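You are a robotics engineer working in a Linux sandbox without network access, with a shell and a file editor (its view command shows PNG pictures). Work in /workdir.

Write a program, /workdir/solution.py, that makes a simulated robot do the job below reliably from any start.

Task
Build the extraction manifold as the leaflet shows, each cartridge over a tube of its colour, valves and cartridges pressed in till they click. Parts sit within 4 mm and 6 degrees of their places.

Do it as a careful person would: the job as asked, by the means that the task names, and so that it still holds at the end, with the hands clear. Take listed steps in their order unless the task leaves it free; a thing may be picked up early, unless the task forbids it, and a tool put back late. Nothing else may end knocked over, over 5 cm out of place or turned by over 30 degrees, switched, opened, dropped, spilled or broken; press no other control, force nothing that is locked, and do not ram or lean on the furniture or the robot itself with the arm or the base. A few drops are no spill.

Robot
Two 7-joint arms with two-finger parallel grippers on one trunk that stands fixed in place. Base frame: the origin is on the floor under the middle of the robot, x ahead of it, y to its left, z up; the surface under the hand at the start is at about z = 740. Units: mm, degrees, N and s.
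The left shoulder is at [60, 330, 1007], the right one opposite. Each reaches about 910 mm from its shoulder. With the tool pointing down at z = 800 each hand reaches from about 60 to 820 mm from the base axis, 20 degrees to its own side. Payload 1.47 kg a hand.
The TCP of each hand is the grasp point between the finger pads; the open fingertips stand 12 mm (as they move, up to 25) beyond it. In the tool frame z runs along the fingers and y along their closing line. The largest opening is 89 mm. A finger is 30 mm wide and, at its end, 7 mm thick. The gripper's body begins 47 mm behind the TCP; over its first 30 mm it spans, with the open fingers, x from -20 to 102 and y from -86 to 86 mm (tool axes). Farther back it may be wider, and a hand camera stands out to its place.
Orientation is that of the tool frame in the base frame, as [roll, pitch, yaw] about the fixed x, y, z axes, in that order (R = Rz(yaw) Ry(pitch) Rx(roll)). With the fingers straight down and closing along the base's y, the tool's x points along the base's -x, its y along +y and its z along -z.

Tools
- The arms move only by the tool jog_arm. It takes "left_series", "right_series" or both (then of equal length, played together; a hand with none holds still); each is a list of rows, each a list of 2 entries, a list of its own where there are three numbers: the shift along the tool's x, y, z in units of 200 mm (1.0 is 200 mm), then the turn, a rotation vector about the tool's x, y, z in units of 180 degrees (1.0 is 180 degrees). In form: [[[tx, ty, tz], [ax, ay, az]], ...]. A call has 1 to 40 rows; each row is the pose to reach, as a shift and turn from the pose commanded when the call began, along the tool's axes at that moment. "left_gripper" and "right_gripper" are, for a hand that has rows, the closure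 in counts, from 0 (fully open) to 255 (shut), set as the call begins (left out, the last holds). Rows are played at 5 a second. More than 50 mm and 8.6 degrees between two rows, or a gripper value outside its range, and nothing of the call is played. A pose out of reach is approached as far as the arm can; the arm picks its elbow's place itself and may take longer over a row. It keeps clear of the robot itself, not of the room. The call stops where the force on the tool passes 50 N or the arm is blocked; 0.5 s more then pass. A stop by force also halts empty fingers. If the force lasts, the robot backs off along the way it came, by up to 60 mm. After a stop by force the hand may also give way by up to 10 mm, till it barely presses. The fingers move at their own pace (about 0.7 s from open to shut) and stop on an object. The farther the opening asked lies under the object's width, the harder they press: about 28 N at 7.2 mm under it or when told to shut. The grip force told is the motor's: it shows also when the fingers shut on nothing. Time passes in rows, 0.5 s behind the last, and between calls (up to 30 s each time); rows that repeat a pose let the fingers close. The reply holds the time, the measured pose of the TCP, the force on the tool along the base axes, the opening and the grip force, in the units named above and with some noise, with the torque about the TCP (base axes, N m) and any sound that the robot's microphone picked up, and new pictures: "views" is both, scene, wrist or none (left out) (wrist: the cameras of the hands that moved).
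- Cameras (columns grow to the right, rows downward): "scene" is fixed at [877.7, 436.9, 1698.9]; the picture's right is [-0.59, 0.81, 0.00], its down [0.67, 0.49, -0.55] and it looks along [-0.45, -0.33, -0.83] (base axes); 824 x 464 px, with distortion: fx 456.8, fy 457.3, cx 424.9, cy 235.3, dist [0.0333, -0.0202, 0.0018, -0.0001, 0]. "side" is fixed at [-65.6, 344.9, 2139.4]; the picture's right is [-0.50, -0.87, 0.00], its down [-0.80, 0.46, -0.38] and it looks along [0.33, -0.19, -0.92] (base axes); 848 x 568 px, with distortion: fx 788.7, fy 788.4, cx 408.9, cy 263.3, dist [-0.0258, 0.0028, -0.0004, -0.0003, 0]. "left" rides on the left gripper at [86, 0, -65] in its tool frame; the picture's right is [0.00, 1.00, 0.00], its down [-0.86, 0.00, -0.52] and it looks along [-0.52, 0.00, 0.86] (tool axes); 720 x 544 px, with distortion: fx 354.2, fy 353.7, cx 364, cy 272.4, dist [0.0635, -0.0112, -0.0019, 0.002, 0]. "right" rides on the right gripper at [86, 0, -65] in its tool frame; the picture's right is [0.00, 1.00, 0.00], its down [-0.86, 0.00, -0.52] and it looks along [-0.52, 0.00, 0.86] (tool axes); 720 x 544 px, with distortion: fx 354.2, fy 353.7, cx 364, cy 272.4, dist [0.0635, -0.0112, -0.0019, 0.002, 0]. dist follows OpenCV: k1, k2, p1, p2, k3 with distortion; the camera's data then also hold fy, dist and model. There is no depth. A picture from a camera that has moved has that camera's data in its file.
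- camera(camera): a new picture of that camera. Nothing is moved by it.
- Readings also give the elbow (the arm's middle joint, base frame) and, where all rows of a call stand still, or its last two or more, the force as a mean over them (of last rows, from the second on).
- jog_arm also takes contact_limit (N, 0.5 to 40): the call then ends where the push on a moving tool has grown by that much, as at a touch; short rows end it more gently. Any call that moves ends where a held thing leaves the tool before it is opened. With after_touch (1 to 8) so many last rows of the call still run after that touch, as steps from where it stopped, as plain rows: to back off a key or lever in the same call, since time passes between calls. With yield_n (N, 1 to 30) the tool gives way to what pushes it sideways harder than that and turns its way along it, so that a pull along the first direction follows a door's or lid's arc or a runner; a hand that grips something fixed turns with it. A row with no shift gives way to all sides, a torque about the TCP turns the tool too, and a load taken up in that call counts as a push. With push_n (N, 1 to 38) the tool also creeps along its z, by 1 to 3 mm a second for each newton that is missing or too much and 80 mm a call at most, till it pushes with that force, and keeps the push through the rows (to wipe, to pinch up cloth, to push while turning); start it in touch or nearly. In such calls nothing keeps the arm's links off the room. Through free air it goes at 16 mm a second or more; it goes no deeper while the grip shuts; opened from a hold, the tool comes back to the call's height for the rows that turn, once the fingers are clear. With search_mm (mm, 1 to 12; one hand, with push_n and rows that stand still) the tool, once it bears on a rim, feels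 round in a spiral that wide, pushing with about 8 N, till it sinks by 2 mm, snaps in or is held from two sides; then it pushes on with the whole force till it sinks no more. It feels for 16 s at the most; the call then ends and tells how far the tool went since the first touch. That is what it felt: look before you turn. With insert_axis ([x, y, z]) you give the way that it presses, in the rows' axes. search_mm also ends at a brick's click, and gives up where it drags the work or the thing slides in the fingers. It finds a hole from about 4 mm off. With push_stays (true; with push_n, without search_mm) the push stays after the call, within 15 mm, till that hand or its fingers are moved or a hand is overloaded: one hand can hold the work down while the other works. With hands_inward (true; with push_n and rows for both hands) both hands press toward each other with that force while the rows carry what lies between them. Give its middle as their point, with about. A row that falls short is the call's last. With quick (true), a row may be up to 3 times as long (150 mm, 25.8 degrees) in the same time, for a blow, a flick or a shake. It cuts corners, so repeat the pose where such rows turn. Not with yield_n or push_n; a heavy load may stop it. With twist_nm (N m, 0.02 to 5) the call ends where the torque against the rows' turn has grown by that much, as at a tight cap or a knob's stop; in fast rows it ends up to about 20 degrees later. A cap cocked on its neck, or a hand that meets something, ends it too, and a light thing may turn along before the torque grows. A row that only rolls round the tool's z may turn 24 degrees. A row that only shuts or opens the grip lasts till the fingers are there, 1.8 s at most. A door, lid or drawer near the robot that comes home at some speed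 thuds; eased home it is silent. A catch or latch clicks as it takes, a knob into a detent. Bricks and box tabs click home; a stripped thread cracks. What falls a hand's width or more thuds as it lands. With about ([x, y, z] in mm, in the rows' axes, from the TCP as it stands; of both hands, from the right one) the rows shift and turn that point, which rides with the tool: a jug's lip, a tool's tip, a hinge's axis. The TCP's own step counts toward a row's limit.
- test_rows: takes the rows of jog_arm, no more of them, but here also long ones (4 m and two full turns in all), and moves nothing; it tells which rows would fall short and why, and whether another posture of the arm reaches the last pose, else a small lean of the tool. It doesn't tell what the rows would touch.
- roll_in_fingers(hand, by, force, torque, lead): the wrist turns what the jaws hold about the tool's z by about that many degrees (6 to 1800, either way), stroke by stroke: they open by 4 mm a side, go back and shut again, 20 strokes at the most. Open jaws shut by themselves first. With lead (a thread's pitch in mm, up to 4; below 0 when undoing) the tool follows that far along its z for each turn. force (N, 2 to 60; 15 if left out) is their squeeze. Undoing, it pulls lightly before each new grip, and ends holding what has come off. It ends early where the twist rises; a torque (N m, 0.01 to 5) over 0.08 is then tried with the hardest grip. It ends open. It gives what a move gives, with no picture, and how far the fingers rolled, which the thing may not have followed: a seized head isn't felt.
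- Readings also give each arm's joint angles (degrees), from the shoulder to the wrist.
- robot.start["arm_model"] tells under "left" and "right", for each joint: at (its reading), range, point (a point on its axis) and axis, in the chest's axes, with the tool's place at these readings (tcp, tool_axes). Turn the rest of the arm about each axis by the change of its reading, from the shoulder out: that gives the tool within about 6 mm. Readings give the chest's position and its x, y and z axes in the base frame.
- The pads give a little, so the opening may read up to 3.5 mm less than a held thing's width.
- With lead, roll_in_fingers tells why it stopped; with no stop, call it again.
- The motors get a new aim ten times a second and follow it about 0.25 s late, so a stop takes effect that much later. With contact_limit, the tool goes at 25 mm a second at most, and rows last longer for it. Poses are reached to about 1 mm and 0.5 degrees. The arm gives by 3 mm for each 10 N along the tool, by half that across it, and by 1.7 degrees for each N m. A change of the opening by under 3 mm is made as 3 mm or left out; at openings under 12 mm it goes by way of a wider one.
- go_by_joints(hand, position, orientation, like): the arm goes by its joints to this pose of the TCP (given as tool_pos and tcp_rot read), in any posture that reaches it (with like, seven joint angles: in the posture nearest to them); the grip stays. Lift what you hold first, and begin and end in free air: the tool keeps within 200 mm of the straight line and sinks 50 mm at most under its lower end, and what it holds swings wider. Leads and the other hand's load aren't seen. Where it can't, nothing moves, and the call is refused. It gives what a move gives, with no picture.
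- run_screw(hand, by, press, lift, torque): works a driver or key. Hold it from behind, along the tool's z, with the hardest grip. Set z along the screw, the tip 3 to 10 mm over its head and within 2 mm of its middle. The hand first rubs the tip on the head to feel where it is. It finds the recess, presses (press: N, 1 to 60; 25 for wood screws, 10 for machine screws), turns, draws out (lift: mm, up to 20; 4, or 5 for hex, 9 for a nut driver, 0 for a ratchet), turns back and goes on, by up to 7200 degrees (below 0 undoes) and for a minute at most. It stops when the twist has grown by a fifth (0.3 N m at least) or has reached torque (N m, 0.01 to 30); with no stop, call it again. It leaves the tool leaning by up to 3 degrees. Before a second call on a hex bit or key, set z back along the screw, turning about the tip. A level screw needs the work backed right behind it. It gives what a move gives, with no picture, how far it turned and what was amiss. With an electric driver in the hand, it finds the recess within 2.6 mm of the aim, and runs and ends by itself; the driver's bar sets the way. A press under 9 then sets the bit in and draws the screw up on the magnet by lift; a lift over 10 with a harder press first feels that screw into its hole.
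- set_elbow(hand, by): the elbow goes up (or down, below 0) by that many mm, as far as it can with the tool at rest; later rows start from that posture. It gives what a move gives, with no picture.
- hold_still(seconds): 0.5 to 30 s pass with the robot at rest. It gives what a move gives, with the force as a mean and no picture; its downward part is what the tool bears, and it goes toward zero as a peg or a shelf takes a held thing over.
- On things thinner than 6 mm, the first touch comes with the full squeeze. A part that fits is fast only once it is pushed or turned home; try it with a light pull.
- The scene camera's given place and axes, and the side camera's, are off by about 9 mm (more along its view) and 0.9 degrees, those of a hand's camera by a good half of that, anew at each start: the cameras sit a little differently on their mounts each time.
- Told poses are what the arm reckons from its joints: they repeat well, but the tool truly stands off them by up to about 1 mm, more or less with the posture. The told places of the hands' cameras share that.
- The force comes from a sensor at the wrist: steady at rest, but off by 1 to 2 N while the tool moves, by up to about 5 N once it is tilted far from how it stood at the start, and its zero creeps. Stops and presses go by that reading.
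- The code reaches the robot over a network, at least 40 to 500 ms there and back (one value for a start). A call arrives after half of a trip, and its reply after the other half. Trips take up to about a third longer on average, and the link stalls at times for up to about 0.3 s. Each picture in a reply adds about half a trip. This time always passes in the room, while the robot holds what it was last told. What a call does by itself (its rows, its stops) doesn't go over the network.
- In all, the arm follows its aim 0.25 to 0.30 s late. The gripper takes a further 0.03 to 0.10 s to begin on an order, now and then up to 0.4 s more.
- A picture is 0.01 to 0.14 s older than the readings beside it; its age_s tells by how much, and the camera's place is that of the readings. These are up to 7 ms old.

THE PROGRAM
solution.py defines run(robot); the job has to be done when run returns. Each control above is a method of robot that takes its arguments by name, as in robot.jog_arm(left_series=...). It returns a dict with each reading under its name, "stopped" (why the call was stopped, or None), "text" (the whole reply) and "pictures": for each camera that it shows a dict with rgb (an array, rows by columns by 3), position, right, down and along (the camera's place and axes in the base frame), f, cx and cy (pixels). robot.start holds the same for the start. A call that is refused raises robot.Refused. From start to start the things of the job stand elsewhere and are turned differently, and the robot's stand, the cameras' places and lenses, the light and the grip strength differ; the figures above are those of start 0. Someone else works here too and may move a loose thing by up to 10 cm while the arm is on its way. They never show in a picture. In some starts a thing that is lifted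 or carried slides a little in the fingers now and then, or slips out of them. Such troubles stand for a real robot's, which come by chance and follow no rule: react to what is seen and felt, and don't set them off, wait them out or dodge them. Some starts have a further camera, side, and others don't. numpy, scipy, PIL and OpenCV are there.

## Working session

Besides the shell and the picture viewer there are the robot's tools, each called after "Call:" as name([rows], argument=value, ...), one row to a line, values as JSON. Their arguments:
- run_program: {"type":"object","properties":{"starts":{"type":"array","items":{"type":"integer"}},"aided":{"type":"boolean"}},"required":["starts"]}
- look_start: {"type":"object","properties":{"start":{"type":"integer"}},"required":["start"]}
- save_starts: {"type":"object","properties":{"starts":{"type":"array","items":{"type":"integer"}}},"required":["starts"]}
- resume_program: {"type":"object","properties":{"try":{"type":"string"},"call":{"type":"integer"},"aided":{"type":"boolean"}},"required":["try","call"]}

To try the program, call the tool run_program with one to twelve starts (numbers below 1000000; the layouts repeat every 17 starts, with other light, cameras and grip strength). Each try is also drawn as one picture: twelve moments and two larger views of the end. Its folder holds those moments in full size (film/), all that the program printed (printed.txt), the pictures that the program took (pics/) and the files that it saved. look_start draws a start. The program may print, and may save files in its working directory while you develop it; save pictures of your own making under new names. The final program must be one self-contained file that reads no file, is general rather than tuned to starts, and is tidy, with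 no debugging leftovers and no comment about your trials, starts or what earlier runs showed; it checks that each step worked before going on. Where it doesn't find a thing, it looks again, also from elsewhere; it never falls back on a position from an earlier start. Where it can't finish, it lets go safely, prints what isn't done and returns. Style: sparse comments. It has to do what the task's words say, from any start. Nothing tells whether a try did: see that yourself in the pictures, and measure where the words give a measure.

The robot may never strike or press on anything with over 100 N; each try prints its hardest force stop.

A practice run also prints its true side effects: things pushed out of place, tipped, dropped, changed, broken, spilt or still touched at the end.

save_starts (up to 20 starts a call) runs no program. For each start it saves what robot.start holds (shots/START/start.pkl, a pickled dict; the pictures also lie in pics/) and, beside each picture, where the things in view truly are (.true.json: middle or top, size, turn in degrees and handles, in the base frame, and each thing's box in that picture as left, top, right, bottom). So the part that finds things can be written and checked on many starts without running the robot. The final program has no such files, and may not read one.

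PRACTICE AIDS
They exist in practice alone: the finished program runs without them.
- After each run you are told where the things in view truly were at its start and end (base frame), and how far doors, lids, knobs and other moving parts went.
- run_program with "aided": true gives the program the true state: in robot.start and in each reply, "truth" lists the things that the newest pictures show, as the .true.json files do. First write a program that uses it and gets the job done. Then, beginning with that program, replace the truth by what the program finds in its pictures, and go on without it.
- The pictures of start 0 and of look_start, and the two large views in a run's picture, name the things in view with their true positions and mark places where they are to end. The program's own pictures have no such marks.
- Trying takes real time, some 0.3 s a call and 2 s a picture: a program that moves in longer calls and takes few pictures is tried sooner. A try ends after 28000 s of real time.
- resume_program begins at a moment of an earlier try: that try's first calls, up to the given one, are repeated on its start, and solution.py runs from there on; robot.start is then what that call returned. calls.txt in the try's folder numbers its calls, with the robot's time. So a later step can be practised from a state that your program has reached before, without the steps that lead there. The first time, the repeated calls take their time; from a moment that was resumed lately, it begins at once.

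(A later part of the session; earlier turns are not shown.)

View /workdir/runs/036_start64/film.png

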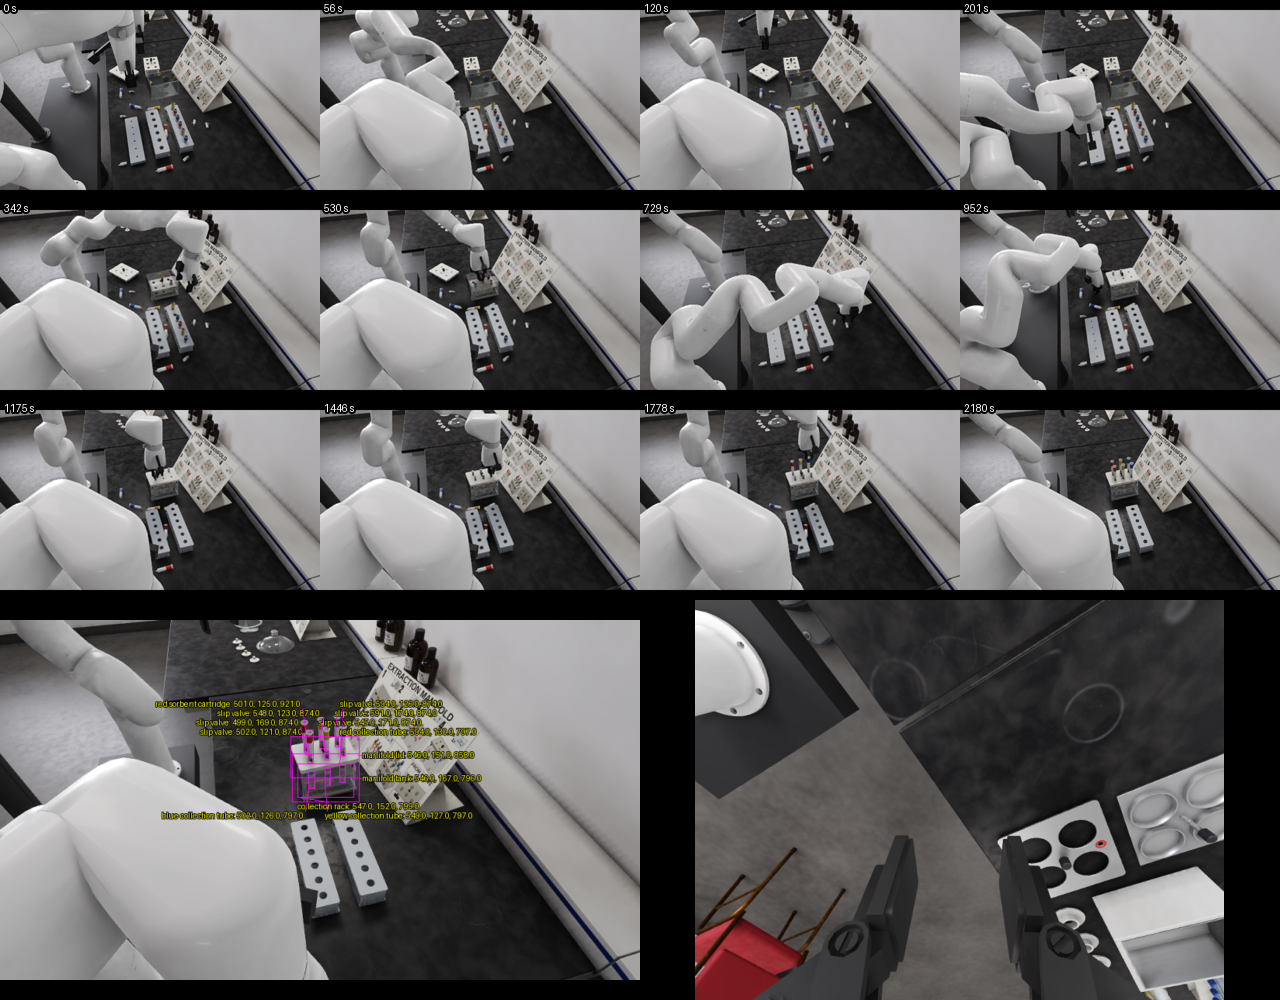

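```bash
cd /workdir && wc -l src/*.py && cat src/d_search.py
```

```text
  148 src/a_geometry.py
  235 src/b_shapes.py
  214 src/c_vision.py
  280 src/d_search.py
  264 src/e_arm.py
  178 src/f_bench.py
  651 src/g_job.py
 1970 total
# ---------------------------------------------------------------- search

def surest(things):
    """The best supported of the things that were well seen, or None."""
    return max((thing for thing in things if thing.seen > 90 and thing.support > 0.45), key=lambda thing: thing.support, default=None)


def find_standing(shape, views, others, middle=(520, 110), half=(320, 540), floor=TABLE):
    """A thing of that shape that stands clear of the others, or None."""
    yaws = np.arange(51.0, 130.0, 3.0) if shape is LEAFLET else np.arange(0.0, 180.0, 3.0)
    flips = {"tank": (0, 180), "leaflet": (180,)}.get(shape.name, (0,))
    return surest(fit_standing(guess.at(guess.pose @ Pose(R=turn(Z, flip))), views, screens(others))
                  for guess in locate(shape, views, middle, half, yaws, 4, floor) for flip in flips
                  if clearance(np.array([(*guess.pose.p[:2], TABLE)]), solids(others))[0] > 30)


def find_fallen(shape, views, others):
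    """A plate that lies askew or on top of other things, or None."""
    return surest(fit(guess, views, (8, 8, 20, 10, 10, 4), screens(others), reaches=(16, 12, 9, 6, 4, 2.5, 1.5, 1))
                  for height in (10, 30, 55, 100)
                  for guess in locate(shape, views, (520, 110), (320, 540), np.arange(0.0, 180.0, 4.0), 4, TABLE + height))


def find_again(thing, views, others):
    """A standing thing at or near its last place, turned as little as its symmetry allows."""
    here = fit_standing(thing, views, screens(others))
    there = find_standing(thing.shape, views, others, thing.pose.p[:2], (120, 120), thing.pose.p[2])
    if here.seen > 20 and here.support > max(0.45, there.support - 0.1 if there else 0):
        return here
    if there and thing.shape not in TANKS and abs(wrap(there.pose.yaw - thing.pose.yaw)) > 90:
        there.pose = there.pose @ Pose(R=turn(Z, 180))
    return there


def find_by_dots(shape, views):
    """A thing with dots, found in single views of a camera whose mount is not yet known."""
    sightings = [(len(find_dots(view, thing)) + thing.support, thing) for view in views
                 for guess in locate(shape, [view], (450, -50), (230, 300), np.arange(50, 131, 4), 4)
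                 for thing in [fit_standing(guess, [view], give=3)]]
    score, thing = max(sightings, key=lambda sighting: sighting[0])
    return thing if score > 4 else None


def spots(view):
    """Coloured patches in a view: colour, ray and area on a unit sphere."""
    vivid = vividness(cv2.GaussianBlur(view.rgb, None, 0.8))
    for colour in (RED, YELLOW, BLUE, GREEN):
        _, _, stats, middles = cv2.connectedComponentsWithStats((vivid[colour] > 0.2).astype(np.uint8))
        for area, middle in zip(stats[1:, cv2.CC_STAT_AREA], middles[1:]):
            ray = view.ray(middle)
            if area >= 6:
                yield colour, ray, area * (ray @ view.pose.R[:, 2]) ** 3 / view.K[0, 0] ** 2


def lying(shape, yaw, roll=0.0):
    """Axes of a rod at rest with its tip toward `yaw` and its tap rolled away from straight up."""
    return turn(Z, yaw) @ turn(Y, shape.rest[1]) @ frame(X, Z) @ turn(Z, roll)


def likeness(shape, colour, poses, views, boxes):
    """How much the views look like the rod, for each of the poses."""
    places, axes = np.array([pose.p for pose in poses])[:, None], np.array([pose.R for pose in poses])
    axis = axes[:, None, :, 2]
    s, r, channel = np.array([(s, r, channel) for a, b, r, channel in shape.sections if b - a > 5 and channel is not None
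                              for s in np.linspace(a + 2.5, b - 2.5, 1 + int((b - a) / 8))]).T
    core, r, n = places + s[:, None] * axis, r[:, None], 2 * len(s)
    half = shape.mark_half[2]
    mark = places + (shape.mark + np.outer((2 - half, 0, half - 2, -half - 2.5, half + 2.5), Z)) @ axes.transpose(0, 2, 1)
    ends = places + np.array([[-5], [shape.length + 5]]) * axis
    total, count = 0.0, 3.0
    for view in views:
        side = unit(cross(axis, mark[:, 1:2] - view.pose.p))
        front = cross(axis, side)
        points = np.concatenate([core + r * (0.9 * front + k * side) for k in (-0.45, 0.45)]
                                + [core + k * (r + 3.5) * side for k in (-1, 1)]
                                + [ends, mark + shape.mark_half[1] * front], 1)
        shown, rgb = view.shows(points, boxes), view.sample(view.project(points))
        shown[:, -5:] &= ~shape.hides_mark(((view.pose.p - places) @ axes)[:, 0])[:, None]
        vivid = np.clip(vividness(rgb)[colour] / 0.12 - 1, -1, 1)
        grey = np.log(rgb.min(-1) + 20.0)
        lighter = np.clip((grey[:, :n] - grey[:, n:2 * n]) / 0.25 - 1, -1, 1)
        if shape.tap:
            lighter = np.maximum(lighter, np.minimum(vivid[:, :n], 0.5))
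        sides = np.where(np.tile(channel, 2) == OWN, np.minimum(vivid[:, :n], -vivid[:, n:2 * n]), lighter)
        beyond = np.clip((grey[:, :n].max(1)[:, None] - grey[:, -7:-5]) / 0.3 - 1, -1, 1)
        band = np.c_[vivid[:, -5:-2], np.minimum(-vivid[:, -2:], vivid[:, -5:-2].max(1)[:, None])]
        weight = np.c_[shown[:, :n] & shown[:, n:2 * n], shown[:, -7:-5] * (shape is not TUBE), 1.5 * shown[:, -5:]]
        total = total + (weight * np.c_[sides, beyond, band]).sum(1)
        count = count + weight.sum(1)
    return total / count


def search(rod, views, boxes, axes, shifts, turns=((0,), (0,), (0,)), pivot=None):
    """The rod at the likeliest of its poses when shifted along, and turned about, `axes`."""
    pivot = rod.pose.p if pivot is None else pivot
    leans = [turned(rod.pose, turn(axes @ angles), pivot) for angles in itertools.product(*turns)]
    poses = [pose + axes @ shift for pose in leans for shift in itertools.product(*shifts)]
    scores = likeness(rod.shape, rod.colour, poses, views, boxes)
    best = poses[scores.argmax()]
    good = [pose for pose, score in zip(poses, scores) if score > scores.max() - 0.03 and np.trace(pose.R.T @ best.R) > 2.7]
    return rod.at(Pose(np.mean([pose.p for pose in good], 0),
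                       Rotation.from_matrix([pose.R for pose in good]).mean().as_matrix()))


def settle(rod, views, boxes):
    """Fits a rod that lies, or stands in a hole; the support also tells how like the rod it looks."""
    roll, reaches, middle = rod.shape.roll, (4, 2.5, 1.5, 1), rod.middle
    if rod.upright:
        rod = fit(rod, views, (1.5, 1.5, 3, 1.5, 1.5, roll), boxes, pivot=middle, reaches=reaches)
    else:
        axes = frame(rod.pose.R[:, 2], Z)
        rod = search(rod, views, boxes, axes, ((0,), (-3, 0, 3), range(-10, 11, 2)), ((-7, 0, 7), (0,), (0,)), middle)
        rod = fit(rod, views, (1, 6, 6, 10, 2, roll), boxes, axes, middle, reaches)
    score = likeness(rod.shape, rod.colour, [rod.pose], views, boxes)[0]
    rod.support = (rod.support + score) / 2 - 0.2 * (rod.shape is TUBE and not rod.upright)
    if rod.upright:
        rod.pose = turned(rod.pose, frame(-Z, rod.pose.R[:, 0]) @ rod.pose.R.T, rod.middle)
    return rod


def lowest_top(shape, hole):
    """Where the top of a rod is when it stands as deep as can be in a stand's hole."""
    return hole + 27 * Z if shape is VALVE else np.r_[hole[:2], TABLE + 5 + shape.length]


def rod_guesses(shape, eye, ray, scene):
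    """Poses of a rod whose coloured mark lies on the ray."""
    guesses = []
    for yaw, roll in itertools.product(range(0, 360, 6), (-110, -45, 0, 45, 110) if shape.tap else (0,)):
        R = lying(shape, yaw, roll)
        mark = R @ shape.mark
        guesses.append(Pose(eye + ray * (TABLE + shape.rest[0] + mark[2] - eye[2]) / ray[2] - mark, R))
    room = clearance(np.array([guess(shape.core) for guess in guesses]), screens(scene), 10).min(1)
    guesses = [guess for guess, free in zip(guesses, room > 1) if free]
    for stand in scene:
        if stand.shape is (LOW_STAND if shape is VALVE else HIGH_STAND):
            variants = [(yaw, 0) for yaw in range(0, 360, 20)] if shape.tap else [(0, lift) for lift in (0, 5, 10)]
            for hole, (yaw, lift) in itertools.product(stand.places(), variants):
                pose = Pose(lowest_top(shape, hole) + lift * Z, downward(yaw))
                if length(cross(pose(shape.mark) - eye, ray)) < 12:
                    guesses.append(pose)
    return guesses


def shortlist(guesses, scores):
    """The likeliest of the guesses, the likeliest that points another way, and the likeliest upright one."""
    axes = np.array([guess.R[:, 2] for guess in guesses])
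    scores = scores + 0.3 * (axes[:, 2] < -0.9)
    others = axes @ axes[scores.argmax()] < 0.5
    picks = {scores.argmax(), (scores + 9 * others).argmax(), (scores + 9 * (axes[:, 2] < -0.9)).argmax()}
    return [guesses[k] for k in picks if scores[k] > max(0.1, scores.max() - 0.3)]


def overlap(rod, other):
    room = min(clearance(a.pose(a.shape.core), b.boxes()).min() for a, b in ((rod, other), (other, rod)))
    return room < 1 or length(rod.mark - other.mark) < 5


def find_rods(shapes, views, scene, near=None, radius=np.inf):
    """Rods of these shapes that the views show, the surest first."""
    boxes = screens(scene)
    patches = []
    for view in views:
        eye = view.pose.p
        for colour, ray, area in spots(view):
            low, high = (eye + ray * (TABLE + h - eye[2]) / min(ray[2], -0.1) for h in (10, 85))
            area *= length(low - eye) ** 2
            on_bench = ray[2] < -0.45 and 170 < low[0] < 930 and -720 < high[1] < 920
            close = near is None or length(cross(near - eye, ray)) < radius
            sized = 8 < area < 300 if colour == GREEN else 60 < area < 1100
            if on_bench and close and sized and view.shows(high[None], boxes)[0]:
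                patches.append((area * ray[2] ** 4, view, colour, ray, low, high))
    found = []
    for _, view, colour, ray, low, high in sorted(patches, key=lambda patch: -patch[0]):
        eye = view.pose.p
        if any(rod.colour == colour and rod.support > 0.55 and length(cross(rod.mark - eye, ray)) < 12 for rod in found):
            continue
        witnesses = [other for other in views if other.shows(np.array([low, high]), boxes).any()]
        witnesses = sorted(witnesses, key=lambda other: (other is not view, length(other.pose.p - low)))[:4]
        rods = []
        for shape in shapes:
            guesses = rod_guesses(shape, eye, ray, scene) if (shape is VALVE) == (colour == GREEN) else []
            guesses = [guess for guess in guesses if view.shows(guess(shape.mark[None]), boxes)[0]]
            if guesses:
                rods += [settle(Thing(shape, guess, colour), witnesses, boxes)
                         for guess in shortlist(guesses, likeness(shape, colour, guesses, witnesses, boxes))]
        for rod in sorted(rods, key=lambda rod: rod.support)[-1:]:
            rivals = [other for other in found if overlap(rod, other)]
            if rod.support > max([0.4] + [other.support for other in rivals]):
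                found = [other for other in found if other not in rivals] + [rod]
    return sorted(found, key=lambda rod: -rod.support)


def find_strays(shape, colour, views, known, middle, half):
    """Rough poses of rods that are not among the known things, the largest patch first.

    On the bench any pale or coloured patch counts; on top of other things only a coloured one.
    """
    boxes, found = [Box(box.pose, box.half + 5) for box in solids(known)], []
    grids = [plan(middle, half, 2, TABLE + 6)] + [thing.pose(plan((0, 0), thing.shape.half, 2, thing.shape.top + 6))
                                                  for thing in known if thing.shape in (LOW_STAND, HIGH_STAND, LID)]
    for grid in grids:
        shown = np.array([view.shows(grid, boxes) for view in views])
        rgb = np.array([view.sample(view.project(grid)) for view in views])
        grey = rgb.mean(-1)
        pale = (grey > 1.8 * ndimage.grey_opening(grey, (1, 21, 21)) + 25) & (grid is grids[0])
        patches = shown & (pale | (vividness(rgb)[colour] > 0.2))
        votes = ndimage.maximum_filter(patches, (1, 5, 5)).sum(0)
        labels, count = ndimage.label(votes >= np.maximum(2, 0.5 * shown.sum(0)))
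        for label in range(1, count + 1):
            clouds = [grid[patch] for patch in patches & (labels == label) if patch.sum() > (20 if grid is grids[0] else 3)]
            if len(clouds) > 1 and max(map(len, clouds)) < 500:
                axis = np.linalg.eigh(sum(np.cov(cloud.T) for cloud in clouds))[1][:, -1]
                place, R = np.vstack(clouds).mean(0), lying(shape, heading(axis))
                stray = Thing(shape, Pose(place - shape.length / 2 * R[:, 2], R), colour, place[2] - 6)
                stray.seen = np.mean([len(cloud) for cloud in clouds])
                found.append(stray)
    return sorted(found, key=lambda stray: -stray.seen)


def turn_to_tap(rod, views, boxes):
    """The rod turned about its axis to where the views show its tap."""
    if not rod.shape.tap:
        return rod
    poses, scores = [rod.pose @ Pose(R=turn(Z, roll)) for roll in range(0, 360, 5)], 0.0
    points = np.array([pose(rod.shape.tap.skin(2)) for pose in poses])
    for view in views:
        eyes = np.array([pose.local(view.pose.p) for pose in poses])
        shown = view.shows(points, boxes) & ~rod.shape.hides_mark(eyes)[:, None]
        green = np.clip(vividness(view.sample(view.project(points)))[GREEN], 0, 0.25)
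        scores = scores + (shown * (green - 0.05)).sum(1)
    return rod.at(poses[scores.argmax()])


def best_fit(rod, guesses, views, spread, boxes, axes):
    """The best supported of the fits that begin at the guesses, which are pairs of a cost and a pose."""
    def fitted(pose):
        return fit(rod.at(pose), views, (*spread, rod.shape.roll), boxes, axes, pose(rod.shape.length * Z), (3, 2, 1.5, 1, 0.7))

    best = max(((cost, fitted(pose)) for cost, pose in guesses), key=lambda pair: pair[1].support - pair[0])[1]
    return fitted(turn_to_tap(best, views, boxes).pose) if rod.shape.tap else best


def slides(rod, axes, grip, tilts, shifts):
    """Ways in which a rod may have turned about the closing line and shifted between the pads."""
    for tilt, shift in itertools.product(tilts, itertools.product(*shifts)):
        yield 0.005 * (abs(tilt) + length(shift)), turned(rod.pose, turn(axes[:, 1], tilt), grip) + axes @ shift


def measure_offered(rod, views, boxes, axes):
    """A rod in the other hand; `axes` are toward that hand, along its closing line and along the rod."""
    steps, near = np.arange(-10, 11, 2), (0, -2.5, 2.5)
    rod = search(turn_to_tap(rod, views, boxes), views, boxes, axes, (steps, (-3, 0, 3), steps))
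    guesses = slides(rod, axes, rod.pose(rod.shape.across * Z), (0, -8, 8), (near, (0,), near))
    return best_fit(rod, guesses, views, (3, 2, 3, 1, 1.5), boxes, axes)


def measure_held(rod, view, axes):
    """A rod that hangs in the camera's own hand, with the height of its tip known."""
    rod = turn_to_tap(rod, [view], ())
    guesses = slides(rod, axes, rod.pose.p, range(-16, 17, 4), ((0, -2.5, 2.5, -5, 5), (0,), (0,)))
    guesses = [(cost, pose + (rod.tip[2] - rod.at(pose).tip[2]) * Z) for cost, pose in guesses]
    return best_fit(rod, guesses, [view], (3, 1, 0.2, 1.5, 3), (), axes)


def measure_slide(rod, view, axes):
    """How far the coloured mark of a rod in the camera's own hand has slid between the pads."""
    mark = copy.copy(rod.shape)
    mark.edges = mark.edges[mark.edges[:, 15] != GREY]
    found = fit(Thing(mark, rod.pose, rod.colour), [view], (2, 0.1, 2, 0.1, 1, mark.roll), (), axes, reaches=(5, 3, 2, 1))
    return length(view.project(found.mark) - view.project(rod.mark)) * length(rod.mark - view.pose.p) / view.K[0, 0]


def measure_plate(plate, view, axes):
    """The rack or the lid in the camera's own hand."""
    return fit(plate, [view], (1, 0.5, 3, 0.3, 3, 2), axes=axes, pivot=plate.boxes()[-1].pose.p)


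def measure_seated(rod, views, boxes):
    return fit(turn_to_tap(rod, views, boxes), views, (0.3, 0.3, 3, 4, 4, rod.shape.roll), boxes, pivot=rod.tip)
```

```bash
cd /workdir && cat src/a_geometry.py src/b_shapes.py
```

```text
"""Builds the extraction manifold: rack, tubes, lid, valves, cartridges.

The left hand assembles. The right hand picks lying parts up and hands them over.
Units are mm, degrees and N.
"""
import collections
import contextlib
import copy
import functools
import itertools

import cv2
import numpy as np
from scipy import ndimage
from scipy.optimize import least_squares
from scipy.spatial.transform import Rotation

TABLE = 740.0
X, Y, Z = np.eye(3)


# ---------------------------------------------------------------- geometry

def length(v):
    return np.linalg.norm(v, axis=-1)


def unit(v):
    v = np.asarray(v, float)
    return v / (length(v)[..., None] + 1e-12)


def dot(a, b):
    return (a * b).sum(-1)


def cross(a, b):
    return a[..., [1, 2, 0]] * b[..., [2, 0, 1]] - a[..., [2, 0, 1]] * b[..., [1, 2, 0]]


def turn(axis, degrees=1.0):
    return cv2.Rodrigues(np.asarray(axis, float) * np.radians(degrees))[0]


def rotvec(R):
    return Rotation.from_matrix(R).as_rotvec(degrees=True)


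def wrap(degrees):
    return (degrees + 180.0) % 360.0 - 180.0


def heading(v):
    return np.degrees(np.arctan2(v[1], v[0]))


def frame(z, x):
    """Axes with the given z, and with x as near to the given one as can be."""
    z = unit(z)
    x = unit(x - z * (z @ x))
    return np.c_[x, cross(z, x), z]


def downward(yaw, lean=0.0):
    """Tool axes with the fingers down; the camera looks toward `yaw`, and so does the lean."""
    return turn(Z, yaw) @ turn(Y, -lean) @ np.diag([-1.0, 1.0, -1.0])


class Pose:
    def __init__(self, p=(0, 0, 0), R=np.eye(3)):
        self.p, self.R = np.array(p, float), R

    def __matmul__(self, other):
        return Pose(self(other.p), self.R @ other.R)

    def __add__(self, shift):
        return Pose(self.p + shift, self.R)

    def __sub__(self, shift):
        return Pose(self.p - shift, self.R)

    def __call__(self, points):
        return self.p + np.asarray(points) @ self.R.T

    def local(self, points):
        return (points - self.p) @ self.R

    def inverse(self):
        R = np.linalg.inv(self.R)
        return Pose(-R @ self.p, R)

    @property
    def yaw(self):
        return heading(self.R[:, 0])


def alike(a, b, distance):
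    return length(a.p - b.p) < distance and np.trace(a.R.T @ b.R) > 2.95


def turned(pose, R, pivot):
    return Pose(pivot, R) @ (pose - pivot)


def standing(x, y, yaw, z=TABLE):
    return Pose((x, y, z), turn(Z, yaw))


class Box:
    def __init__(self, pose, half):
        self.pose, self.half = pose, half

    def moved(self, pose):
        return Box(pose @ self.pose, self.half)

    def distance(self, points):
        d = np.abs(self.pose.local(points)) - self.half
        return length(np.maximum(d, 0)) + np.minimum(d.max(-1), 0)

    def hides(self, eye, points):
        start = self.pose.local(eye)
        way = self.pose.local(points) - start + 1e-9
        a, b = (-self.half - start) / way, (self.half - start) / way
        near, far = np.minimum(a, b).max(-1), np.maximum(a, b).min(-1)
        return (near < far) & (far > 0) & ((1 - near) * length(way) > 1.0)

    def skin(self, spacing):
        ticks = [np.linspace(-h, h, int(np.ceil(2 * h / spacing)) + 1) for h in self.half]
        points = np.stack(np.meshgrid(*ticks), -1).reshape(-1, 3)
        return self.pose(points[(np.abs(points) > self.half - 1e-6).any(1)])


def span(x, y, z, R=np.eye(3)):
    """A box from its range along each axis; a single number is a half width."""
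    ranges = np.array([(-r, r) if np.isscalar(r) else sorted(r) for r in (x, y, z)], float)
    return Box(Pose(R @ ranges.mean(1), R), (ranges[:, 1] - ranges[:, 0]) / 2)


def clearance(points, boxes, most=200.0):
    """Each point's distance from the nearest box."""
    flat = points.reshape(-1, 3)
    middle = (flat.min(0) + flat.max(0)) / 2
    reach = length(flat.max(0) - middle) + most
    least = np.full(points.shape[:-1], most)
    for box in boxes:
        if box.distance(middle) < reach:
            least = np.minimum(least, box.distance(points))
    return least
# ---------------------------------------------------------------- shapes

GREY, RED, YELLOW, BLUE, GREEN, OWN = range(6)
COLOURS = {RED: "red", YELLOW: "yellow", BLUE: "blue"}
COLUMNS = {RED: -46.0, YELLOW: 0.0, BLUE: 46.0}
GRID = [(x, y) for y in (24.0, -24.0) for x in COLUMNS.values()]
ROW = [(x, 0.0) for x in np.arange(-100.0, 101.0, 40.0)]
LENS = Pose((86.4, 0, -65.8), np.array([[0, -0.8555, -0.5179], [1, 0, 0], [0, -0.5179, 0.8555]]))
LENS_TILT = 31.2


def edge(points, tangent, outward, channel, face, other=0 * Z):
    """Samples of an edge whose inside is high in `channel`.

    With two faces it shows as an outline; with one it is a mark on that face.
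    """
    columns = points, tangent, outward, face, other
    return np.c_[np.hstack(np.broadcast_arrays(*map(np.atleast_2d, columns))),
                 np.full(len(points), channel)]


def line(a, b, spacing):
    count = max(1, round(length(b - a) / spacing))
    return a + (np.arange(count)[:, None] + 0.5) / count * (b - a)


def spokes(count, offset=0.0):
    angles = 2 * np.pi * (np.arange(count) + offset) / count
    return np.c_[np.cos(angles), np.sin(angles), np.zeros(count)]


def box_edges(box, channel, spacing, trim=0.5, axes=(0, 1, 2)):
    rows = []
    for i, s, t in itertools.product(axes, (-1, 1), (-1, 1)):
        j, k = (i + 1) % 3, (i + 2) % 3
        along, a, b = box.pose.R[:, i], s * box.pose.R[:, j], t * box.pose.R[:, k]
        middle = box.pose.p + a * box.half[j] + b * box.half[k]
        end = along * (box.half[i] - trim)
        rows.append(edge(line(middle - end, middle + end, spacing), along, a + b, channel, a, b))
    return rows


def rectangle(middle, u, v, channel, face, spacing, sign=1):
    return [edge(line(middle + s * a - 0.85 * b, middle + s * a + 0.85 * b, spacing), unit(b),
                 sign * s * unit(a), channel, face)
            for a, b in ((u, v), (v, u)) for s in (-1, 1)]


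def holes(places, z, radius, face=Z):
    out = spokes(12)
    return [edge(radius * out + (x, y, z), cross(Z, out), -out, GREY, face) for x, y in places]


class Shape:
    """A thing that stands on the bench; its origin is under its middle.

    `opaque` boxes hide other things, and `shades` hide its own edges.
    """

    def __init__(self, name, top, half, boxes, edges, places=(), opaque=None, shades=()):
        self.name, self.top, self.half, self.places = name, top, half, places
        self.boxes, self.opaque, self.shades = boxes, opaque or boxes, shades
        self.edges = np.vstack(edges)
        self.points = np.vstack([box.skin(15) for box in boxes])

    def hides(self, eye, points):
        return np.any([np.zeros(len(points)), *(box.hides(eye, points) for box in self.shades)], 0)


def outline(half, heights, spacing):
    return box_edges(span(*half, heights), GREY, spacing, trim=8, axes=(0, 1))


def stand(name, top, radius):
    half = (125, 32)
    return Shape(name, top, half, [span(*half, (0, top))], outline(half, (top - 8, top), 9) + holes(ROW, top, radius), ROW)


def rack():
    half = (73.5, 48.5)
    edges = outline(half, (0, 4), 5) + outline(half, (52, 58), 5) + holes(GRID, 56, 8.5)
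    opaque = [span(*half, (52, 55)), span(66, 38, (4, 52))]
    boxes = [span(*half, (0, 58)), span(7, 7, (58, 96))]
    return Shape("rack", 58, half, boxes, edges, GRID, opaque, [*opaque, span(9, 9, (59, 98))])


def lid():
    half = (83, 58)
    edges = outline(half, (25, 38), 5) + holes(GRID, 38, 5.25)
    boxes = [span(*half, (0, 38)), span(7, 7, (38, 59))]
    return Shape("lid", 38, half, boxes, edges, GRID, [span(*half, (25, 38))], [span(9, 9, (39, 61))])


def tank(empty):
    walls = [span((s * 75, s * 83), 58, (0, 113)) for s in (-1, 1)]
    walls += [span(83, (s * 50, s * 58), (0, 113)) for s in (-1, 1)]
    fittings = span(66, (-88, -58), (0, 70))
    edges = rectangle(113 * Z, 83 * X, 58 * Y, GREY, Z, 6) + rectangle(113 * Z, 75 * X, 50 * Y, GREY, Z, 6, -1) * empty
    for (colour, x), face in itertools.product(COLUMNS.items(), (-Y, Y)):
        edges += rectangle(np.array([x, -58, 99]), 12 * X, 8 * Z, colour, face, 5)
    return Shape("tank", 113, (83, 58), walls + [fittings, span(83, 58, (0, 11))], edges)


def leaflet():
    slope = turn(X, 57.5)
    board = span(210, (0, 297), (-3, 4), slope).moved(Pose((0, -20, 0)))
    edges = [edge(line(np.array([-205, -20, 3]), np.array([205, -20, 3]), 12), X, -Y, GREY, Z)]
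    for s in (-1, 1):
        corner = np.array([s * 210, -20, 5])
        edges.append(edge(line(corner, corner + 200 * slope[:, 1], 12), slope[:, 1], s * X, GREY, slope[:, 2]))
    return Shape("leaflet", 3, (210, 20), [board, span(210, (-20, 172), (0, 6)), span(210, (135, 172), (0, 250))], edges)


class Rod:
    """A round part. Its origin is the middle of its top; z runs to its tip and x to its tap.

    `rest` is the height of its top and its slope when it lies. It is picked up `across` so far
    from its top, and held from above with the fingertips at `depth`.
    """

    def __init__(self, name, sections, rest, across, depth, tap=None, bore=None):
        self.name, self.sections, self.tap = name, sections, tap
        self.rest, self.across, self.depth = rest, across, depth
        self.length = sections[-1][1]
        self.radius = self.radius_at(self.length / 2)
        mark = tap or next(span(r, r, (a, b)) for a, b, r, channel in sections if channel == OWN)
        self.mark, self.mark_half = mark.pose.p, mark.half
        self.boxes = [span(r, r, (a, b)) for a, b, r, _ in sections] + ([tap] if tap else [])
        self.opaque = self.boxes
        self.roll = 15 if tap else 0.01
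        self.core = np.outer(np.linspace(3, self.length - 12, 8), Z)
        self.points = np.vstack([r * spokes(8) + s * Z for a, b, r, _ in sections
                                 for s in np.linspace(a, b, 2 + int((b - a) / 12))]
                                + ([tap.skin(14)] if tap else []))
        edges = box_edges(tap, GREEN, 1.5) if tap else []
        edges += holes([(0, 0)], bore[1], bore[0], -Z) if bore else []
        out, before, after = spokes(32), spokes(32, -0.5), spokes(32, 0.5)
        for a, b, r, channel in sections:
            if channel is None:
                continue
            edges += [edge(r * out + s, Z, out, channel, before, after) for s in line(a * Z, b * Z, 2.5)]
            for s, end in ((a, -Z), (b, Z)):
                rim = r * out + s * Z
                if channel == OWN:
                    edges.append(edge(rim, cross(Z, out), end, OWN, out))
                elif self.radius_at(s + end[2] * 0.1) < r - 0.5:
                    edges.append(edge(rim, cross(Z, out), out + end, channel, out, end))
        self.edges = np.vstack(edges)

    def radius_at(self, s):
        return sum(r * ((s >= a) & (s < b)) for a, b, r, _ in self.sections)

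    def hides_mark(self, eyes):
        return (eyes[:, 0] < -0.8 * length(eyes[:, :2])) & bool(self.tap)

    def hides(self, eye, points):
        way = points + np.array([1.5, 3, 5, 8, 12, 17, 23, 30])[:, None, None] * unit(eye - points)
        hidden = (length(way[..., :2]) < self.radius_at(way[..., 2]) - 0.4).any(0)
        hidden &= length(points[:, :2]) > self.radius_at(points[:, 2]) - 3
        return hidden | Box(self.tap.pose, self.tap.half - 0.3).hides(eye, points) if self.tap else hidden


TANK, FILLED_TANK = TANKS = tank(empty=True), tank(empty=False)
RACK, LID = PLATES = rack(), lid()
LEAFLET = leaflet()
LOW_STAND, HIGH_STAND = stand("valve stand", 20, 2.6), stand("stand", 48, 9)
VALVE = Rod("valve", [(0, 27.3, 6.1, GREY), (27.3, 35, 1.8, GREY)], (6, 0), 30, 10,
            tap=span((9.3, 12.7), 1.45, (11.4, 25.2)), bore=(2.15, 1.3))
CARTRIDGE = Rod("cartridge", [(0, 2.5, 9.9, GREY), (2.5, 6.5, 7.9, GREY), (6.5, 30.4, 8.15, OWN),
                              (30.4, 66.3, 7.9, GREY), (66.3, 74.1, 2, GREY)], (9.8, 1.7), 48, 14)
TUBE = Rod("tube", [(0, 2, 8, None), (2, 20, 8.3, OWN), (20, 85, 8, None)], (8, 0), 50, 22)


class Thing:
    def __init__(self, shape, pose, colour=GREY, floor=TABLE):
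        self.shape, self.pose, self.colour, self.floor = shape, pose, colour, floor
        self.support = self.seen = 0.0

    def __str__(self):
        return f"{COLOURS.get(self.colour, '')} {self.shape.name}".strip()

    @property
    def upright(self):
        return self.pose.R[2, 2] < -0.9

    @property
    def tip(self):
        return self.pose(self.shape.length * Z)

    @property
    def middle(self):
        return self.pose(self.shape.length / 2 * Z)

    @property
    def mark(self):
        return self.pose(self.shape.mark)

    def at(self, pose):
        return Thing(self.shape, pose, self.colour)

    def boxes(self):
        return [box.moved(self.pose) for box in self.shape.boxes]

    def points(self):
        return self.pose(self.shape.points)

    def places(self):
        return self.pose([(x, y, self.shape.top) for x, y in self.shape.places])


def solids(things):
    return [box for thing in things for box in thing.boxes()]


def screens(things):
    return [box.moved(thing.pose) for thing in things for box in thing.shape.opaque]


def fingertip(width):
    """How far the fingers stand beyond the TCP; they swing on 56 mm links."""
    return np.sqrt(56 ** 2 - (width / 2 - 8.5) ** 2) - 30.6


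def gripper(width):
    """Boxes in the tool frame: eight for the fingers and their links, then the body and the camera."""
    tip, w = fingertip(width), width / 2
    boxes = []
    for s in (-1, 1):
        boxes += [span(15, (s * w, s * (w + 7)), (tip - 42, tip)),
                  span(8, (s * w, s * (w + 13)), (tip - 42, tip - 14)),
                  span(13, (s * (w + 1), s * (w + 20)), (tip - 58, tip - 38)),
                  span(15, (s * 8, s * max(56, w + 32)), (-55, tip - 56))]
    return boxes + [span(7, 50 + 0.83 * w, (-88, -50)), span((-24, 31), 51, (-80, -47)),
                    span((-34, 36), 51, (-150, -80)), span(40, 54, (-195, -150)), span(65, 65, (-260, -195)),
                    span((-56, -30), 18, (-118, -81)), span((36, 72), 6, (-128, -95)), span((70, 109), 15, (-100, -64))]
```

```bash
cd /workdir && cat src/c_vision.py
```

```text
# ---------------------------------------------------------------- vision

def channels(rgb):
    r, g, b = np.moveaxis(rgb.astype(np.float32), -1, 0)
    return np.stack([(r + g + b) / 3, r - np.maximum(g, b), np.minimum(r, g) - b,
                     b - np.maximum(r, g), g - np.maximum(r, b)])


def vividness(rgb):
    return channels(rgb) / (rgb.max(-1) + 25.0)


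def mounted(told, mount):
    return told @ Pose(mount[:3], turn(mount[3:]))


class View:
    """An undistorted hand-camera picture; `mount` is that camera's correction, shared by its views."""

    def __init__(self, picture, mount, fingers):
        self.K = np.array([[picture["f"], 0, picture["cx"]], [0, picture["fy"], picture["cy"]], [0, 0, 1]])
        size = picture["rgb"].shape[1::-1]
        maps = cv2.initUndistortRectifyMap(self.K, np.array(picture["dist"]), None, self.K, size, cv2.CV_32FC1)
        self.rgb = cv2.remap(picture["rgb"], *maps, cv2.INTER_CUBIC, borderMode=cv2.BORDER_REPLICATE)
        self.margin = np.array([26, 14])
        axes = np.c_[picture["right"], picture["down"], picture["along"]]
        self.told = Pose(picture["position"], Rotation.from_matrix(axes).as_matrix())
        self.mount, self.fingers = mount, fingers

    @property
    def pose(self):
        return mounted(self.told, self.mount)

    def without(self, boxes):
        view = copy.copy(self)
        view.fingers = self.fingers + boxes
        return view

    def project(self, points, pose=None):
        q = (pose or self.pose).local(points) @ self.K.T
        return q[..., :2] / np.maximum(q[..., 2:], 1.0)

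    def ray(self, pixel):
        return unit(self.pose.R @ np.linalg.solve(self.K, np.r_[pixel, 1]))

    def shows(self, points, boxes=()):
        uv, eye = self.project(points), self.pose.p
        shown = ((uv > self.margin) & (uv < self.rgb.shape[1::-1] - self.margin)).all(-1)
        for box in (*self.fingers, *boxes):
            if shown.any():
                shown[shown] = ~box.hides(eye, points[shown])
        return shown

    def sample(self, uv):
        return cv2.remap(self.rgb, uv.astype(np.float32), None, cv2.INTER_LINEAR,
                         borderMode=cv2.BORDER_REPLICATE)


def plan(middle, half, step, z):
    x, y = np.meshgrid(*(m + np.arange(-h, h + step / 2, step) for m, h in zip(middle, half)))
    return np.stack([x, y, np.full_like(x, z)], -1)


def outline_field(views, grid):
    """Low inside bright outlines that lie in the grid's plane, high just outside them."""
    total, count = np.zeros((2, *grid.shape[:2]), np.float32), 0.5
    for view in views:
        shown = ndimage.binary_erosion(view.shows(grid), iterations=3, border_value=1)
        grey = np.log(view.sample(view.project(grid)).mean(-1, dtype=np.float32) + 30)
        slope = np.array(np.gradient(cv2.GaussianBlur(grey, None, 0.8)))
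        total += shown * slope / (np.hypot(*slope) + 0.06)
        count = count + shown
    total /= count
    return cv2.GaussianBlur(np.gradient(total[0], axis=0) + np.gradient(total[1], axis=1), None, 0.7)


def locate(shape, views, middle, half, yaws, count=1, floor=TABLE, step=2.0):
    """The likeliest places of a shape's outline around `middle`."""
    radius = int(np.hypot(*shape.half) / step) + 2
    grid = plan(middle, np.add(half, radius * step), step, floor + shape.top)
    field = outline_field(views, grid).astype(np.float32)
    around = plan((0, 0), (radius * step,) * 2, step, 0)
    scores = []
    for yaw in yaws:
        inside = (shape.half - np.abs(around @ turn(Z, yaw))[..., :2]).min(-1)
        template = np.clip(inside / step + 0.5, 0, 1)
        if shape in TANKS:
            template -= np.clip((inside - 8) / step + 0.5, 0, 1)
        scores.append(-cv2.matchTemplate(field, template.astype(np.float32), cv2.TM_CCORR))
    best, which = np.max(scores, 0), np.argmax(scores, 0)
    places = grid[radius:-radius, radius:-radius]
    found = []
    for _ in range(count):
        peak = np.unravel_index(best.argmax(), best.shape)
        found.append(Thing(shape, standing(*places[peak][:2], yaws[which[peak]], floor)))
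        best[length(places - places[peak]) < 25] = -np.inf
    return found


def match_edges(view, thing, pose, reach, boxes):
    """For each visible edge sample: its place, image normal, the pixel found and how clearly."""
    rows = thing.shape.edges
    eye = pose.local(view.pose.p)
    sight = unit(eye - rows[:, :3])
    first, second = dot(sight, rows[:, 9:12]), dot(sight, rows[:, 12:15])
    rows = rows[np.where(rows[:, 12:15].any(1), first * second < 0, first > 0.3)]
    rows = rows[~thing.shape.hides(eye, rows[:, :3]) & view.shows(pose(rows[:, :3]), boxes)]
    if not len(rows):
        return None
    uv = view.project(pose(rows[:, :3]))
    along = unit(view.project(pose(rows[:, :3] + 0.1 * rows[:, 3:6])) - uv)
    normal = along[:, ::-1] * (1, -1)
    normal *= np.sign(dot(normal, view.project(pose(rows[:, :3] + 0.1 * rows[:, 6:9])) - uv))[:, None]
    pixels = max(1.5, reach * view.K[0, 0] / np.median(length(eye - rows[:, :3])))
    offsets = np.arange(-np.ceil(pixels) - 2, np.ceil(pixels) + 2.1, 0.5)
    across = uv[:, None] + offsets[:, None] * normal[:, None]
    rgb = np.mean([view.sample(across + s * along[:, None]) for s in (-0.8, 0, 0.8)], 0)
    channel = np.where(rows[:, 15] == OWN, thing.colour, rows[:, 15]).astype(int)
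    index = np.arange(len(rows))
    fall = -2 * ndimage.gaussian_filter1d(channels(rgb)[channel, index], 1.4, order=1, mode="nearest")
    peaks = fall * (fall >= np.roll(fall, 1, 1)) * (fall >= np.roll(fall, -1, 1)) * (np.abs(offsets) <= pixels)
    best = (np.sqrt(np.maximum(peaks, 0)) * np.exp(-(offsets / pixels) ** 2)).argmax(1).clip(1, len(offsets) - 2)
    a, b, c = (fall[index, best + k] for k in (-1, 0, 1))
    offset = offsets[best] + 0.25 * np.clip((a - c) / np.minimum(a - 2 * b + c, -1e-6), -1, 1)
    clarity = np.clip(peaks[index, best] / (2.5 + 0.035 * rgb.mean(-1)[index, best]) - 0.5, 0, 1)
    return rows[:, :3], normal, uv + offset[:, None] * normal, clarity, pixels


def fit(thing, views, spread, boxes=(), axes=np.eye(3), pivot=None, reaches=(6, 4, 2.5, 1.5, 1)):
    """The thing moved onto its edges in the views.

    `spread` is how far it may shift along, and turn about, `axes`. The result's `support` is the
    share of its visible edges that were found, and `seen` is their number.
    """
    pivot = thing.pose.p if pivot is None else pivot
    # Each view gets a small image shift and a glare width of its own.
    stiffness = 1 / np.r_[spread, [0.5, 0.5, 0.5] * len(views)] ** 2
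    x = np.zeros(len(stiffness))

    def posed():
        R = turn(axes @ x[3:6])
        return Pose(pivot + axes @ x[:3] + R @ (thing.pose.p - pivot), R @ thing.pose.R)

    for reach in reaches:
        matches = [match_edges(view, thing, posed(), reach, boxes) for view in views]
        for _ in range(3):
            H, g, pose = np.diag(stiffness), stiffness * x, posed()
            found = seen = 0
            for k, (view, match) in enumerate(zip(views, matches)):
                if match is None:
                    continue
                local, normal, target, clarity, pixels = match
                points, own = pose(local), slice(6 + 3 * k, 9 + 3 * k)
                uv = view.project(points)
                slope = np.stack([dot(normal, view.project(points + 0.01 * e) - uv) for e in np.eye(3)], 1) / 0.01
                J = np.zeros((len(points), len(x)))
                J[:, :3] = slope @ axes
                J[:, 3:6] = np.radians(cross(points - pivot - axes @ x[:3], slope) @ axes)
                J[:, own] = np.c_[normal, np.ones(len(points))]
                error = dot(normal, uv - target) + J[:, own] @ x[own]
                weight = clarity / (1 + (error / (0.4 * pixels)) ** 2) ** 2
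                H += J.T @ (weight[:, None] * J)
                g += J.T @ (weight * error)
                found += clarity[np.abs(error) < 0.6 * pixels].sum()
                seen += len(points)
            x -= np.linalg.solve(H, g)
    result = thing.at(posed())
    result.support, result.seen = found / max(seen, 1), seen
    return result


def fit_standing(thing, views, boxes=(), give=1.0, **options):
    return fit(thing, views, (8, 8, 3 if thing.shape is HIGH_STAND else give, 0.1, 0.1, 4), boxes, **options)


def find_dots(view, thing):
    """Pairs of a place on the thing and the pixel of the dark dot that is seen there."""
    pairs = []
    for local, place in zip(thing.shape.places, thing.places()):
        grid = plan(place[:2], (11, 11), 0.5, place[2])
        if not view.shows(grid[::11, ::11]).all():
            continue
        grey = view.sample(view.project(grid)).mean(-1)
        dark = np.clip(1 - grey / np.percentile(grey, 70), 0.12, 1) - 0.12
        if dark.max() < 0.2:
            continue
        middle = (grid * dark[..., None]).sum((0, 1)) / dark.sum()
        if dark[length(grid - middle) > 8].sum() < 0.03 * dark.sum():
            pairs.append(((*local, thing.shape.top), view.project(middle)))
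    return pairs


def calibrate(views, thing, floor):
    """Corrects the mount of the views' camera from the dots on a thing, if enough of them agree."""
    sightings = []
    for view in views:
        if view.shows(thing.places()).sum() >= 3:
            here, = locate(thing.shape, [view], thing.pose.p[:2], (26, 26), thing.pose.yaw + np.arange(-4, 5, 2), floor=floor)
            pairs = find_dots(view, fit_standing(here, [view], give=3))
            if len(pairs) >= 3:
                sightings.append((view, *map(np.array, zip(*pairs))))
    if len(sightings) < 3:
        return False

    def errors(x):
        pose = standing(*x[6:], floor)
        misses = [view.project(pose(local), mounted(view.told, x[:6])) - uv for view, local, uv in sightings]
        return np.r_[np.vstack(misses).ravel(), 0.1 * x[:3], x[3:6]]

    x = least_squares(errors, np.r_[views[0].mount, thing.pose.p[:2], thing.pose.yaw], loss="soft_l1", f_scale=0.7).x
    agreed = (length(errors(x)[:-6].reshape(-1, 2)) < 2).sum() >= 18
    if agreed:
        views[0].mount[:] = x[:6]
    return agreed
```

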